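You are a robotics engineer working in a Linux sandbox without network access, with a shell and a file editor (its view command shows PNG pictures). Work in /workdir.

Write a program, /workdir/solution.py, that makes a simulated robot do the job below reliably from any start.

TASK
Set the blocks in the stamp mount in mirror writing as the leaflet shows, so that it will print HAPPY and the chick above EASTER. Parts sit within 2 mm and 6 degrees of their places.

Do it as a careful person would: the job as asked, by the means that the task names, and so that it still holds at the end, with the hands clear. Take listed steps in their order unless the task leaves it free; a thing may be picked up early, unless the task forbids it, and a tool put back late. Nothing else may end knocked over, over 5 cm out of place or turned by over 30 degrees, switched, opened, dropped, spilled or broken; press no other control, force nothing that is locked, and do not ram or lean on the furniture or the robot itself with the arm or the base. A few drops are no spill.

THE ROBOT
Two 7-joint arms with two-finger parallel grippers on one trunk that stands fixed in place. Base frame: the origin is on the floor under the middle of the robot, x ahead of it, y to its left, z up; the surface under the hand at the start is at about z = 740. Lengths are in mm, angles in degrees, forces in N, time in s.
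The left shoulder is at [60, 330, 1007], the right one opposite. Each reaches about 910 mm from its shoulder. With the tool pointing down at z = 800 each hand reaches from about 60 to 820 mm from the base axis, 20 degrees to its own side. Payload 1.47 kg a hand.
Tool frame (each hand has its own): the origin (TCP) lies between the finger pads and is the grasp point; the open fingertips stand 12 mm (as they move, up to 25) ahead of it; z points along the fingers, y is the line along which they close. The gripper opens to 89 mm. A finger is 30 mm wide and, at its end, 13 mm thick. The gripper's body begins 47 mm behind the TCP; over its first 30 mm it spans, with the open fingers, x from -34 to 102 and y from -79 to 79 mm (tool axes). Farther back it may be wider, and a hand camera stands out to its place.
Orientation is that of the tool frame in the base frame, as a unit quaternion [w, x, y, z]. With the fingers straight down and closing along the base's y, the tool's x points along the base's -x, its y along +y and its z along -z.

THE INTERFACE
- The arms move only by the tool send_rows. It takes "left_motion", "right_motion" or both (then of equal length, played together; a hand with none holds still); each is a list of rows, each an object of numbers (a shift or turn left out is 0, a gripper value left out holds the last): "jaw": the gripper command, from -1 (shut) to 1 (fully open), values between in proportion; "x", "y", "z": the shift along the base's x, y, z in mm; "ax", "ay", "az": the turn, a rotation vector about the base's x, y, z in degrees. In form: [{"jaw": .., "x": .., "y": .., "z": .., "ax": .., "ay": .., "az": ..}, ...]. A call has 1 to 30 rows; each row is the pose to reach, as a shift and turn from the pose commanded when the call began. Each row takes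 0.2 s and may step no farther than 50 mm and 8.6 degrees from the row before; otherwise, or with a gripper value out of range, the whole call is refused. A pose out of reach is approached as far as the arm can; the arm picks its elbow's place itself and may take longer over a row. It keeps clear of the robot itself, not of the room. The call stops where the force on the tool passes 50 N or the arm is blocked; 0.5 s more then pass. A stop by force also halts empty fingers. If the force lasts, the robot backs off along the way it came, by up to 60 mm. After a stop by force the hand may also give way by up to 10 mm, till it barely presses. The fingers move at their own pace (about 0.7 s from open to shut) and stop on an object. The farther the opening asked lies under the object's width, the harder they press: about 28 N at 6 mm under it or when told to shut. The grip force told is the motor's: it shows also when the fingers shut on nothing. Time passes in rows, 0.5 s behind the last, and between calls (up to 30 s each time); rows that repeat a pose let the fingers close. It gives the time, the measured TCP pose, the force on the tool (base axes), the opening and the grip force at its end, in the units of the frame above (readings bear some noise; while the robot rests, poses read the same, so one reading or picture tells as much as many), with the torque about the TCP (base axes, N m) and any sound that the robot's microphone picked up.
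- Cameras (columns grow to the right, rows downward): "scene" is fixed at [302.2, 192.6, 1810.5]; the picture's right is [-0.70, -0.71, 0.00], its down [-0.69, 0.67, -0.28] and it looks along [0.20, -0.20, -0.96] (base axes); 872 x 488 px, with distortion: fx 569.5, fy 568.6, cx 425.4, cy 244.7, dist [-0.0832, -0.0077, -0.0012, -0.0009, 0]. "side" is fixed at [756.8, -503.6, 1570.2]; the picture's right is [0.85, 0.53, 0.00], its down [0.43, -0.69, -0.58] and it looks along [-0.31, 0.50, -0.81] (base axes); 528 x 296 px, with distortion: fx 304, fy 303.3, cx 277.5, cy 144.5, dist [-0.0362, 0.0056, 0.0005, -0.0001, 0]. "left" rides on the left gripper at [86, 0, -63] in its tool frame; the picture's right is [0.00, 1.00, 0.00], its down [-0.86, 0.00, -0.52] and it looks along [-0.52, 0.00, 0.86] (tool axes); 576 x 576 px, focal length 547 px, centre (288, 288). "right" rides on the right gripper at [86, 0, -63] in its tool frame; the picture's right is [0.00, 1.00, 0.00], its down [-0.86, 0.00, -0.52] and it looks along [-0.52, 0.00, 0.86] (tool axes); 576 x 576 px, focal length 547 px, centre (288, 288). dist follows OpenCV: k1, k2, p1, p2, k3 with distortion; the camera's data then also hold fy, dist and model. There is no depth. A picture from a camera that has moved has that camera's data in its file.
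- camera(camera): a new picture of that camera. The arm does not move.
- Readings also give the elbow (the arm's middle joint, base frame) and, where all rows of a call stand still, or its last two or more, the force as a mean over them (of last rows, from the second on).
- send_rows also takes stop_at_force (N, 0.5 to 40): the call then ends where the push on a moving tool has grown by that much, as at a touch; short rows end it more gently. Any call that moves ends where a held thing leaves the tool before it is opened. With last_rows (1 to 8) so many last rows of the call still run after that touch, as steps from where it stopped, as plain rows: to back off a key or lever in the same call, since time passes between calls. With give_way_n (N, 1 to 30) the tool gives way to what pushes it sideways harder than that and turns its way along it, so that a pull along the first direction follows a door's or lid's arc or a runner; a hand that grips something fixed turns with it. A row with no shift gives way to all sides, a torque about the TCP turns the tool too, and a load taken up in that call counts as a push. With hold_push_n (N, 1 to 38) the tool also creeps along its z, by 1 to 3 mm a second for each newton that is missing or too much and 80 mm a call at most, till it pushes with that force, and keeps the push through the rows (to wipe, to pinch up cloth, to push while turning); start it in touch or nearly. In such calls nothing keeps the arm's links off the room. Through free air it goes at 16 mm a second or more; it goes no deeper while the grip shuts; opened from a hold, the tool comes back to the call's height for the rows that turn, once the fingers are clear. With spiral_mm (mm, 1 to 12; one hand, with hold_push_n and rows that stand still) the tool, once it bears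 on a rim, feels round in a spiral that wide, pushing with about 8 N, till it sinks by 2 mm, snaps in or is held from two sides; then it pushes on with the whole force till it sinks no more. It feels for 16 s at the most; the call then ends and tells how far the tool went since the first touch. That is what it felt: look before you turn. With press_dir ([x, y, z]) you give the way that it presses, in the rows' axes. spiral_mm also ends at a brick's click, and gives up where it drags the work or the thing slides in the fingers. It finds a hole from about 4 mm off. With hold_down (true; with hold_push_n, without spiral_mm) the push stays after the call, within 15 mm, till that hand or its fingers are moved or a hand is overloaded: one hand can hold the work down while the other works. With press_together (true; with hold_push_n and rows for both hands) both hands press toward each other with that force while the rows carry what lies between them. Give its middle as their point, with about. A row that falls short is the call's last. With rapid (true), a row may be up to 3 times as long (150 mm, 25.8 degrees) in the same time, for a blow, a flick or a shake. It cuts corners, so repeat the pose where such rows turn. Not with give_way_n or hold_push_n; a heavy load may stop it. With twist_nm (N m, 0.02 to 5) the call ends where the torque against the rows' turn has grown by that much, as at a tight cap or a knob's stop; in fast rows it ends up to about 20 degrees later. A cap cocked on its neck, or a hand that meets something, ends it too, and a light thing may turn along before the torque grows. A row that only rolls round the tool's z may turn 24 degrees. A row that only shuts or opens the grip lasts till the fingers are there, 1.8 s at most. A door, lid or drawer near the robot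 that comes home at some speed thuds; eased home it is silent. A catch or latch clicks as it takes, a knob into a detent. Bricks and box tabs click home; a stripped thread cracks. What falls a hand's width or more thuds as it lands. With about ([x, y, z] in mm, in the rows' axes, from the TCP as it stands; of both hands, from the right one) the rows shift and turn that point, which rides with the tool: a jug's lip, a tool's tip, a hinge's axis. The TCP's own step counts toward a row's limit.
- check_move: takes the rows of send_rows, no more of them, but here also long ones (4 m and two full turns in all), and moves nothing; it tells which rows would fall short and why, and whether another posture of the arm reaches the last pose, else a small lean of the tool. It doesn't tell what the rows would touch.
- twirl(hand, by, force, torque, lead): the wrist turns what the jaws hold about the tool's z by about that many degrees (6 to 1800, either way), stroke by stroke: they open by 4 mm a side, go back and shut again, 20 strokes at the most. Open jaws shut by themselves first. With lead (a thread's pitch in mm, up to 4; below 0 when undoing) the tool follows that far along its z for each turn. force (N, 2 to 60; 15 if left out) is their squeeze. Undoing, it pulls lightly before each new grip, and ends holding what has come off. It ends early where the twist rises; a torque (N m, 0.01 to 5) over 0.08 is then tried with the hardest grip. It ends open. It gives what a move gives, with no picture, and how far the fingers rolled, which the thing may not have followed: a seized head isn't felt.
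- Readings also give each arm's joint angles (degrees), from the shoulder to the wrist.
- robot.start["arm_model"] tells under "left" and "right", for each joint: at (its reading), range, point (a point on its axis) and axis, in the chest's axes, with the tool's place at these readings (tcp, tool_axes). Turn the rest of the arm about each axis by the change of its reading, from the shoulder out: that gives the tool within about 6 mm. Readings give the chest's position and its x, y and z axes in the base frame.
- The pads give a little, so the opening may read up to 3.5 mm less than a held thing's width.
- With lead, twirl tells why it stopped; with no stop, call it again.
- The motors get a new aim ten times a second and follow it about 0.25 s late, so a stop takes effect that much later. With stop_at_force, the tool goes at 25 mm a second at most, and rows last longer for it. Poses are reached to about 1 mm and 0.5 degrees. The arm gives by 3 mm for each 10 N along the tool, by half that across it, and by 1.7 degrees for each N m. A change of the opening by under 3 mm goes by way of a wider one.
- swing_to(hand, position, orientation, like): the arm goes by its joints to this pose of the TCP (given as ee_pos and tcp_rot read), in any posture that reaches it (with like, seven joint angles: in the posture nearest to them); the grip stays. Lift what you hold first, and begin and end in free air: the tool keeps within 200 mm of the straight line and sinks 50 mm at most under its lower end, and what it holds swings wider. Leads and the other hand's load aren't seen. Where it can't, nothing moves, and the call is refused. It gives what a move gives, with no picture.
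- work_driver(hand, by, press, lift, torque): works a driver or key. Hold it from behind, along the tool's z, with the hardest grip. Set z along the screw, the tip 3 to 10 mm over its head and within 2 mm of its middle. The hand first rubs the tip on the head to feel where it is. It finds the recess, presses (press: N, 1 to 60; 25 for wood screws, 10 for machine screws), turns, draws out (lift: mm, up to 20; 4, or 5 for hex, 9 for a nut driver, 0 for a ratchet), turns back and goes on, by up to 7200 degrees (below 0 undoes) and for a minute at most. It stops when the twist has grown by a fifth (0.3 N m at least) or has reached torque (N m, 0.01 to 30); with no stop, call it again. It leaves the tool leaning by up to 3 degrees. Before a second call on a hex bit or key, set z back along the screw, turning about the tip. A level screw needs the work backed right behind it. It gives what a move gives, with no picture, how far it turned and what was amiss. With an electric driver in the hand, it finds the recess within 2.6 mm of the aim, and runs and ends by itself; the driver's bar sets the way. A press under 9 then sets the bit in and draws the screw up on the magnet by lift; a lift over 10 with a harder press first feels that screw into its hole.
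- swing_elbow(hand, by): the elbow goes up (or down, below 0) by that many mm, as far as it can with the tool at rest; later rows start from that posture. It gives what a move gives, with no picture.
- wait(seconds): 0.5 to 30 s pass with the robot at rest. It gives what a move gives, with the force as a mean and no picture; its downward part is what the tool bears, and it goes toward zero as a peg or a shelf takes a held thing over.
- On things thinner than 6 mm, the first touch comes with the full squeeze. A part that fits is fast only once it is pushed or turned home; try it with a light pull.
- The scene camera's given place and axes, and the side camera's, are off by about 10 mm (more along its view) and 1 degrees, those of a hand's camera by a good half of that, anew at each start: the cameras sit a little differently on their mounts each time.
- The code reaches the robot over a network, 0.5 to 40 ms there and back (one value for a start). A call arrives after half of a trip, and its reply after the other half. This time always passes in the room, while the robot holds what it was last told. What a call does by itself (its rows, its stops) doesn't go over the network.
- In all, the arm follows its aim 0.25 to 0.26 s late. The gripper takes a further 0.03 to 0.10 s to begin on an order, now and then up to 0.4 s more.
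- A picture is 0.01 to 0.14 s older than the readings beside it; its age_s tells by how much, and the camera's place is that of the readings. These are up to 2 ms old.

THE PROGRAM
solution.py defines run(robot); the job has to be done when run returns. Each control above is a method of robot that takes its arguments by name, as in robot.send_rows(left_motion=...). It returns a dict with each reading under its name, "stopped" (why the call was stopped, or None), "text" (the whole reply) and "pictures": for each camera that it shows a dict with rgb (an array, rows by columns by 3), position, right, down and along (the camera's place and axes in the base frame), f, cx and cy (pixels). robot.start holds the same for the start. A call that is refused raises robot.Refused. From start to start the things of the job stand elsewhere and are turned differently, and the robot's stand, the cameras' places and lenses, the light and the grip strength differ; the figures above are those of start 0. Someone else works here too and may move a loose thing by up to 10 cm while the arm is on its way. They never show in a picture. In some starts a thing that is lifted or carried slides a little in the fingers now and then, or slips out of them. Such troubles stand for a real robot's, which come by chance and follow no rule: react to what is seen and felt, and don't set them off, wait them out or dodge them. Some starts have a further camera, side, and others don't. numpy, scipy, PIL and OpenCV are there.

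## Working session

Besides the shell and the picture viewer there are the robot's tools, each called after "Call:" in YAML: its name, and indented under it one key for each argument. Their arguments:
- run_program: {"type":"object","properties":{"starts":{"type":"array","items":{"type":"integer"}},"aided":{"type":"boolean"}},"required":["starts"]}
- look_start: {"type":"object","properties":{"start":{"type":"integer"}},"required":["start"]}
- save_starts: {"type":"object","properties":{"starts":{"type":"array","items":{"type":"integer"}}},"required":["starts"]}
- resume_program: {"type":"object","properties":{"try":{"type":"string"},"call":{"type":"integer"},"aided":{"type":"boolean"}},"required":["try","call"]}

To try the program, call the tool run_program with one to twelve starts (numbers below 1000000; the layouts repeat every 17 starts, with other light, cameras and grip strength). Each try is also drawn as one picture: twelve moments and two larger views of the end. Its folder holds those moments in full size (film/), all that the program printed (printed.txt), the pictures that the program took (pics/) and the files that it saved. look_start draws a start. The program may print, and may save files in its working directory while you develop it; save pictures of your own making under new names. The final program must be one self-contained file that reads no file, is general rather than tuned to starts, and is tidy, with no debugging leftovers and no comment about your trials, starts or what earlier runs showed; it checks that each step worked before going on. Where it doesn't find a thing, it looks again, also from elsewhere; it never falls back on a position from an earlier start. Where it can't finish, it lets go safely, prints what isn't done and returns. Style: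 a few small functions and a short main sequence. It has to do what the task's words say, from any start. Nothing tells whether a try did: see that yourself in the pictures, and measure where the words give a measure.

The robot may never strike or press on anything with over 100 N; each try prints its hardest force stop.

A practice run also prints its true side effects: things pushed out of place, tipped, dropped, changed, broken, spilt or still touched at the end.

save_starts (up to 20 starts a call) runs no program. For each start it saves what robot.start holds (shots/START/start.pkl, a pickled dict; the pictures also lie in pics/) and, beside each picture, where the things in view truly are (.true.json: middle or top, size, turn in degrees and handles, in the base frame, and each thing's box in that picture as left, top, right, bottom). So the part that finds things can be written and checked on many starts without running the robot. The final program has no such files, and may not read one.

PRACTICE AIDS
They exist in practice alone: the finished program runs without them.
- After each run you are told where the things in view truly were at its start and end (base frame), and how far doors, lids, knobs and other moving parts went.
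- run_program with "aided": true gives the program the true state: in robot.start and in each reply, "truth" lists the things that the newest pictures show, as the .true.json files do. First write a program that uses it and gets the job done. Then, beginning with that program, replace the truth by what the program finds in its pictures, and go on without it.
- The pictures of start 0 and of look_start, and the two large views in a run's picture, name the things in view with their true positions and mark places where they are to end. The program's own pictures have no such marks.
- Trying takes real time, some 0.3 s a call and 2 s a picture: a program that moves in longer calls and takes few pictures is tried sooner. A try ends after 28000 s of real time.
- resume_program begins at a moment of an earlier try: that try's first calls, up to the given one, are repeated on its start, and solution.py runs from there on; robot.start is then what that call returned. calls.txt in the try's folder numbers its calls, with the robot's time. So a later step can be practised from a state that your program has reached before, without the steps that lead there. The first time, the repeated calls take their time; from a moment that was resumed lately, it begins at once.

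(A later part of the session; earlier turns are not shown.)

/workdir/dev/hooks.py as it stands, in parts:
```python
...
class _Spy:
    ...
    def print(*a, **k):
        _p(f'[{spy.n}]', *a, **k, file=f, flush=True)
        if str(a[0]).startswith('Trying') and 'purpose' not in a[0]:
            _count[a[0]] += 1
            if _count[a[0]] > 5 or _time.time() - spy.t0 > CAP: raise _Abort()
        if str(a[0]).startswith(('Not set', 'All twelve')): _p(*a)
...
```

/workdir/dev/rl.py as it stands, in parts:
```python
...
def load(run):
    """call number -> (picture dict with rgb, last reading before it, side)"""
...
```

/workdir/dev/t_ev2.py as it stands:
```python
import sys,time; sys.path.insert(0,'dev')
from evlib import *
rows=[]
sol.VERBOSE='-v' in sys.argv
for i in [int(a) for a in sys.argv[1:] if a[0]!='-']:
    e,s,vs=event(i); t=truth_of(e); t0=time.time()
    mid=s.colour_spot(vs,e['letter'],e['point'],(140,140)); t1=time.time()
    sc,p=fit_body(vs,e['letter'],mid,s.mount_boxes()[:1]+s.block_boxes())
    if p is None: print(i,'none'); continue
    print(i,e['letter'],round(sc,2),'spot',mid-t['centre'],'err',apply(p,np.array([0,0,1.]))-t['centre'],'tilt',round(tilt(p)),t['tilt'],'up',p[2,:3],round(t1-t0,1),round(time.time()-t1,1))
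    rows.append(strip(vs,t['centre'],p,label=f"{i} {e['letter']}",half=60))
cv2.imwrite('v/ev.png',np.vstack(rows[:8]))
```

View /workdir/v/ev.png

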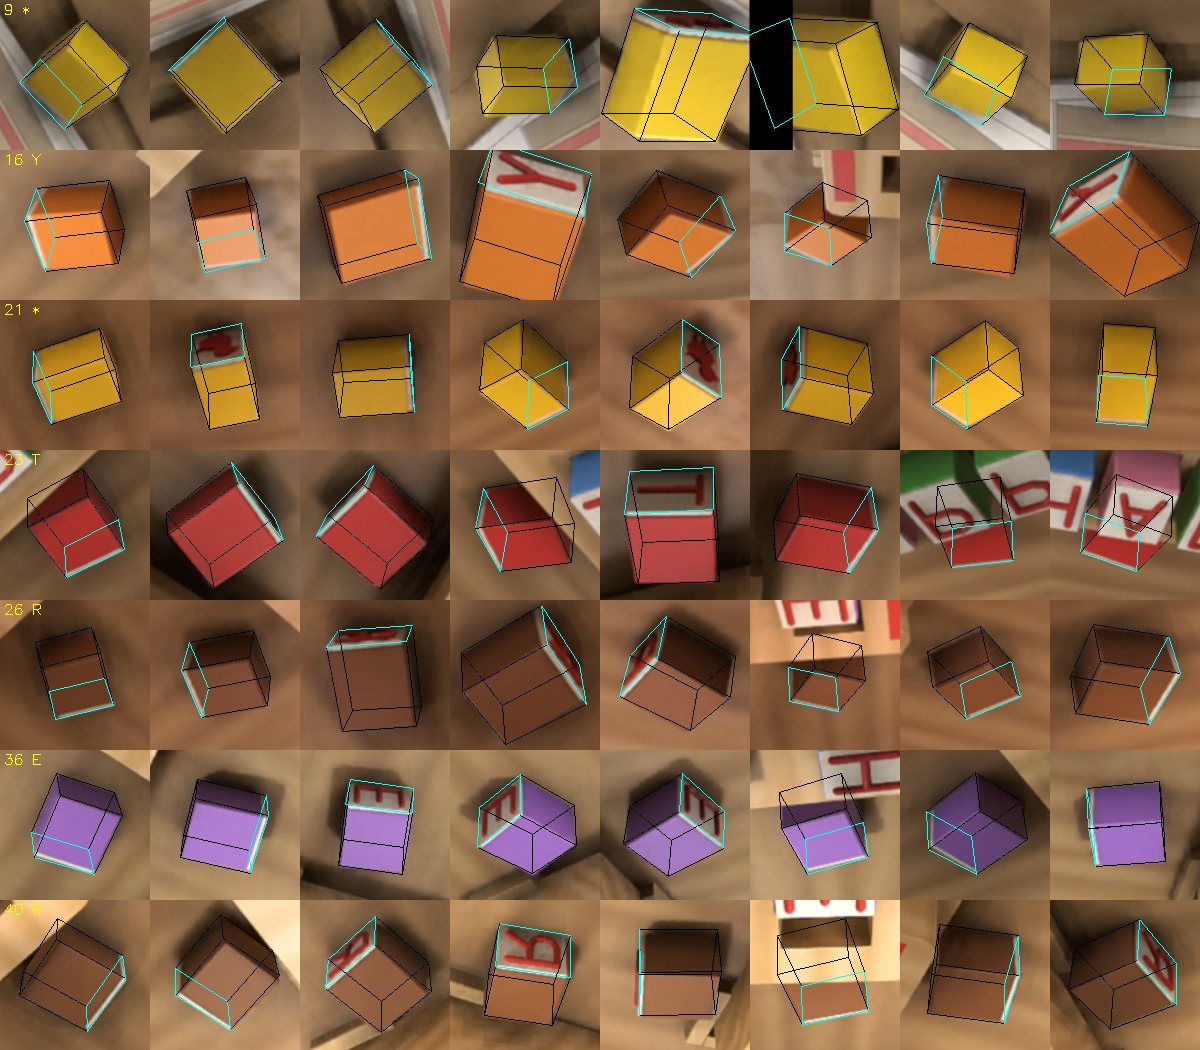

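```bash
cd /workdir && python3 dev/t_ev2.py 0 1 2 3 4 5 6 7 8 10 12 13 15 17 18 19 20 24 25 27 29 31 32 33 34 35 37 39 47
```

```text
0 H 0.81 spot [-0.6   4.    3.97] err [0.07 0.07 0.25] tilt 88 90 up [1.   0.01 0.03] 0.6 4.6
1 A 0.76 spot [4.7  3.2  3.97] err [ 0.16  0.86 -0.4 ] tilt 72 73 up [ 0.01 -0.95  0.3 ] 0.6 4.2
2 A 0.76 spot [7.   2.5  3.97] err [ 0.31  0.8  -0.36] tilt 73 73 up [0.03 0.95 0.3 ] 0.8 4.7
3 P 0.82 spot [1.14 0.42 3.97] err [-0.4  -0.2   0.83] tilt 89 90 up [ 1.   -0.02  0.01] 1.0 4.0
4 A 0.74 spot [5.   4.   3.97] err [0.02 0.39 0.82] tilt 72 73 up [0.06 0.95 0.3 ] 0.7 3.9
5 * 0.31 spot [43.7  54.2  42.97] err [30.52 65.72 47.41] tilt 54 90 up [-0.8  -0.15  0.58] 0.8 1.6
6 * 0.66 spot [  3.9    0.38 -13.03] err [-0.53 -0.29  0.06] tilt 88 90 up [-0.02  1.    0.04] 0.6 3.5
7 H 0.82 spot [ 3.2  -2.3   4.85] err [-0.36 -0.27 -0.25] tilt 178 180 up [-0.02 -0.02 -1.  ] 0.7 3.2
8 * 0.48 spot [-40.3   -9.9   26.85] err [-26.11   2.32  26.42] tilt 39 107 up [-0.54 -0.32  0.78] 0.6 2.3
10 * 0.74 spot [0.14 0.01 5.85] err [ 0.54  0.66 -0.16] tilt 102 107 up [-0.93  0.31 -0.2 ] 0.7 3.0
12 * 0.74 spot [ 0.09  4.74 -1.15] err [ 1.01  0.36 -0.38] tilt 101 107 up [-0.95  0.25 -0.2 ] 0.5 2.9
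13 * 0.72 spot [-0.8  -1.13  6.85] err [0.47 0.11 0.21] tilt 102 107 up [-0.97  0.16 -0.21] 0.6 3.2
15 * 0.73 spot [-0.94 -1.22  6.85] err [0.33 0.09 0.21] tilt 102 106 up [-0.96  0.17 -0.22] 0.5 3.3
17 * 0.78 spot [ 0.1  -5.   -1.88] err [-0.03 -0.67 -0.72] tilt 174 180 up [ 0.08  0.06 -1.  ] 0.8 4.0
18 * 0.71 spot [-0.29 -8.06 -9.88] err [0.65 0.11 0.17] tilt 87 90 up [-1.    0.07  0.05] 0.8 3.8
19 * 0.75 spot [-0.29 -1.06 -8.88] err [-0.61 -0.27 -1.19] tilt 176 180 up [ 0.04  0.07 -1.  ] 0.9 4.4
20 * 0.69 spot [ -3.28   0.94 -12.88] err [0.72 0.23 0.12] tilt 88 90 up [-0.   -1.    0.03] 0.8 4.7
24 T 0.76 spot [-0.95  1.27  4.12] err [-0.38  0.05  1.15] tilt 93 90 up [ 1.    0.05 -0.06] 0.7 4.6
25 E 0.75 spot [-4.5  -0.1  -0.88] err [ 0.12 -0.51  0.47] tilt 43 43 up [0.19 0.66 0.73] 0.9 4.5
27 R 0.44 spot [ 9.68 -1.07 -9.88] err [ 1.58 -0.64 -1.27] tilt 81 90 up [-0.98  0.09  0.16] 0.7 3.3
29 R 0.44 spot [ 2.68 -8.07 -9.88] err [ 1.1  -0.03 -0.99] tilt 82 90 up [0.98 0.12 0.14] 0.7 3.8
31 P 0.82 spot [-3.6  -4.7   3.61] err [-0.47  0.21  0.36] tilt 91 90 up [-1.   -0.01 -0.02] 0.8 3.8
32 P 0.78 spot [-0.33 -0.38  3.61] err [ 0.22  0.24 -0.1 ] tilt 88 90 up [1.   0.   0.04] 0.8 4.2
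33 E 0.73 spot [-0.9   0.6   3.61] err [ 0.06 -0.4  -0.07] tilt 87 90 up [-1.   -0.03  0.06] 0.7 3.7
34 E 0.64 spot [ -0.6   -6.6  -10.39] err [-0.1   0.26  0.28] tilt 91 90 up [-1.   -0.05 -0.02] 0.6 3.2
35 S 0.73 spot [ 6.4   3.4  -0.39] err [-1.85  0.76 -0.7 ] tilt 46 51 up [-0.03  0.72  0.7 ] 0.7 3.6
37 E 0.72 spot [-2.19  0.22  3.61] err [-0.65 -0.12  0.1 ] tilt 88 90 up [-1.   -0.06  0.03] 1.0 3.9
39 R 0.47 spot [6.1  0.6  3.61] err [ 1.01  0.35 -1.15] tilt 88 90 up [-1.   -0.07  0.04] 0.8 3.8
47 R 0.59 spot [ 6.53 -0.74  3.61] err [ 0.58 -0.1  -0.45] tilt 88 90 up [1.   0.03 0.03] 0.9 4.0
```

```bash
cd /workdir && tail -12 runs/015_start0/debug.txt | cut -c1-220; python3 - <<'E'
import pickle, numpy as np, glob
L=pickle.load(open('runs/015_start0/log.pkl','rb'))
for n,name,kw,r in L[512:524]:
    for s in ('left','right'):
        if s+'_motion' in kw or kw.get('hand')==s: print(n,s,name,len(kw.get(s+'_motion',[])),r['t'],r[s+'_ee_pos'],r[s+'_tcp_rot'],r[s+'_joint angles'],r[s+'_elbow'],{a:round(b,1) for a,b in kw.get(s+'_motion',[{}])[-1].items()})
print(L[522][3]['text'][-500:])
E
awk -F'[][]' '$2>=814 && $2<=850' runs/015_start4/debug.txt | cut -c1-200
```

```text
[512]    search [ 439.9  -209.62  777.97] 25 []
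[512]    by colour * [ 439.9  -209.62  747.97] [ 437.22 -208.39  763.25] 0.64 [ 0.    0.21  0.63 -1.19] [170, 99, 10, 81]
[512]    by face * [ 436.89 -209.92  761.47] 90
[517]    elbow (array([ 39. ,  49.9,  41.8,  73.5, -54.5,  76.7, -51.5]), [234.8, 144.2, 1165.9], 873.4) [ 47.7  45.3  26.2  74.6 -43.1  70.6 -55.6] [202.5, 135.6, 1180.8] 874.4 [ 1.22  0.34 -0.2 ] None
[522] Trying again, as the left hand did not get to its goal: fell short.
[523] Trying again, as the left hand did not get to its goal: fell short.
[524] Trying again, as the left hand did not get to its goal: fell short.
[525] Trying again, as the left hand did not get to its goal: fell short.
[526] Trying again, as the left hand did not get to its goal: fell short.
[527] Trying again, as the left hand did not get to its goal: fell short.
ABORTED
cpu 197 real 973
513 right send_rows 11 866.2 [309.6, -450.0, 980.1] [-0.001, 0.509, 0.861, 0.001] [-7.9, -41.3, -14.6, 148.7, -9.9, 72.1, -134.7] [-94.4, -321.4, 1262.3] {'x': -30.3, 'y': -242.3, 'z': 68.6, 'ax': 10.8, 'ay': 18.0, 'az': -59.3}
514 right swing_to 0 867.5 [310.0, -450.3, 979.4] [-0.001, 0.767, 0.642, -0.001] [-20.5, -39.9, -4.3, 149.0, -2.9, 71.0, -102.7] [-76.4, -282.2, 1265.4] {}
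515 left send_rows 22 872.5 [399.5, -166.4, 869.7] [0.169, -0.377, 0.91, 0.026] [28.8, 40.5, 45.4, 88.8, -50.1, 72.6, -46.6] [234.1, 191.5, 1205.8] {'x': 87.5, 'y': -617.8, 'z': -110.2, 'ax': 17.5, 'ay': -10.8, 'az': -54.7}
516 left send_rows 2 873.4 [406.5, -223.0, 860.4] [0.188, -0.335, 0.923, 0.02] [39.0, 49.9, 41.8, 73.5, -54.5, 76.7, -51.5] [234.8, 144.2, 1165.9] {'x': 7.3, 'y': -56.6, 'z': -9.9, 'ax': 0.8, 'ay': -1.6, 'az': -5.1}
517 left swing_elbow 0 874.4 [406.8, -223.3, 859.9] [0.188, -0.334, 0.923, 0.018] [47.7, 45.3, 26.2, 74.6, -43.1, 70.6, -55.6] [202.5, 135.6, 1180.8] {}
518 left send_rows 1 875.3 [406.4, -222.9, 850.3] [0.188, -0.334, 0.923, 0.018] [47.7, 45.9, 26.0, 75.2, -43.5, 69.7, -55.0] [206.6, 135.6, 1176.7] {'x': -0.4, 'y': -0.3, 'z': -9.1, 'ax': -0.0, 'ay': 0.0, 'az': -0.1}
521 left send_rows 1 879.0 [406.1, -223.9, 859.9] [0.189, -0.334, 0.923, 0.018] [47.8, 45.4, 26.3, 74.5, -43.1, 70.7, -55.6] [205.1, 134.3, 1177.5] {'x': 0.0, 'y': 0.0, 'z': 9.2, 'ax': -0.0, 'ay': 0.0, 'az': -0.0}
522 left send_rows 3 880.1 [399.7, -229.0, 860.5] [0.218, -0.282, 0.933, 0.042] [51.0, 47.2, 25.4, 71.5, -45.9, 74.5, -59.9] [196.7, 126.7, 1170.7] {'x': -10.7, 'y': -8.3, 'z': 0.0, 'ax': 9.3, 'ay': -4.5, 'az': -10.1}
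523 left send_rows 2 882.6 [399.7, -229.0, 860.3] [0.218, -0.282, 0.933, 0.042] [51.0, 47.2, 25.4, 71.5, -45.9, 74.5, -59.9] [196.7, 126.7, 1170.7] {'x': -4.7, 'y': -3.0, 'z': -0.5, 'ax': 4.5, 'ay': -2.5, 'az': -4.8}
524 left send_rows 2 885.2 [399.7, -229.0, 860.3] [0.218, -0.282, 0.933, 0.042] [51.0, 47.2, 25.4, 71.5, -45.9, 74.5, -59.9] [196.7, 126.7, 1170.7] {'x': -4.7, 'y': -3.0, 'z': -0.3, 'ax': 4.5, 'ay': -2.5, 'az': -4.8}
r arm; short by 3.0 mm and 4.0 degrees)
right_ee_pos: [309.7, -450.0, 979.8]
right_tcp_rot: [-0.001, 0.765, 0.644, 0.0]
right_ft_force: [0.5, 0.7, 0.5]
right_torque: [0.0, 0.0, 0.02]
right_finger_gap: 88.9
right_gripper_force: 0.1
right_joint angles: [-20.3, -40.1, -4.3, 149.0, -3.0, 71.1, -102.8]
right_elbow: [-81.9, -282.8, 1265.8]
left joints allow a turn about the tool's z of: [120.0, -270.0]
chest position: [-0.2, -0.3, 1006.9]
chest axes: [[1.0, 0.0, 0.0], [0.0, 1.0, 0.0], [0.0, 0.0, 1.0]]
[814]    search [396.5  -26.1  778.12] 25 []
[814]    by colour E [396.5  -26.1  811.12] [399.47 -27.34 810.19] 0.7 [ 0.94 -1.91  0.   -0.08] [55, 49, 125, 131]
[814]    by face E [401.76 -26.61 812.43] 42
[833] Trying again, as there is no steady view of E.
[842] E 10 right [401.44 -26.41 811.99] -76 41 cost 17.4 4.4 direct False [ 1.1 25.5 33.4 99.1  5.6 79.3 15.9]
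[845]    grip 21.1 [-0.66 -0.76  0.42]
[846]    set down [ 410.78 -205.07  763.19] 150.00736556864302 0.0 164.99081739644157
```

```bash
cd /workdir && python3 - <<'E'
import pickle, numpy as np, glob
L=pickle.load(open('runs/015_start0/log.pkl','rb'))
t=L[522][3]['text']; print([l for l in t.split('\n') if 'short' in l or 'row' in l]); print(L[522][3]['stopped'])
L=pickle.load(open('runs/015_start4/log.pkl','rb'))
for n,name,kw,r in L[814:845]:
    for s in ('left','right'):
        if s+'_motion' in kw : print(n,s,len(kw.get(s+'_motion',[])),r[s+'_ee_pos'],r[s+'_tcp_rot'])
import collections
c=collections.Counter()
for f in glob.glob('runs/01[2-5]*/log.pkl'):
    for n,name,kw,r in pickle.load(open(f,'rb')):
        for l in r['text'].split('\n'):
            if 'short by' in l: c[f[5:16],l[:170]]+=1
print(len(c)); 
for k,v in list(c.items())[:14]: print(k,v)
E
```

```text
['left hand out of reach, approached as far as the arm can: row 1 (row 1: the arm would meet the other arm; short by 3.0 mm and 4.0 degrees)']
None
815 right 22 [366.0, -77.2, 898.1] [-0.186, 0.811, 0.552, -0.056]
816 right 9 [390.3, -79.8, 893.0] [-0.277, 0.947, 0.117, 0.115]
819 right 6 [423.3, -42.2, 905.0] [-0.094, 0.982, 0.125, -0.108]
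822 right 2 [438.5, -36.1, 902.4] [-0.068, 0.964, 0.145, -0.21]
825 right 8 [384.4, -60.2, 898.6] [-0.203, 0.969, -0.004, 0.144]
828 right 6 [423.9, -42.2, 903.9] [-0.093, 0.981, 0.127, -0.11]
831 right 6 [378.0, -62.5, 896.3] [-0.211, 0.963, -0.007, 0.17]
834 right 6 [423.4, -40.8, 904.8] [-0.096, 0.981, 0.127, -0.11]
837 right 6 [453.2, -12.9, 887.6] [0.042, 0.919, 0.181, -0.347]
840 right 4 [440.3, -36.7, 901.9] [-0.078, 0.961, 0.139, -0.226]
843 right 2 [420.2, -32.9, 864.7] [-0.078, 0.961, 0.139, -0.227]
844 right 7 [408.1, -31.9, 843.9] [-0.077, 0.962, 0.139, -0.223]
845 right 3 [407.2, -32.6, 843.8] [-0.077, 0.962, 0.139, -0.223]
4
('015_start0/', 'left hand out of reach, approached as far as the arm can: row 3 (row 3: the arm would meet the other arm; short by 7.0 mm and 7.0 degrees)') 1
('015_start0/', 'left hand out of reach, approached as far as the arm can: row 1 (row 1: the arm would meet the other arm; short by 3.0 mm and 4.0 degrees)') 4
('015_start0/', 'left hand out of reach, approached as far as the arm can: row 1 (row 1: the arm would meet the other arm; short by 2.0 mm and 4.0 degrees)') 1
('015_start4/', 'left hand out of reach, approached as far as the arm can: row 2 (row 2: the arm is stretched; short by 8.0 mm and 0.0 degrees)') 1
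```

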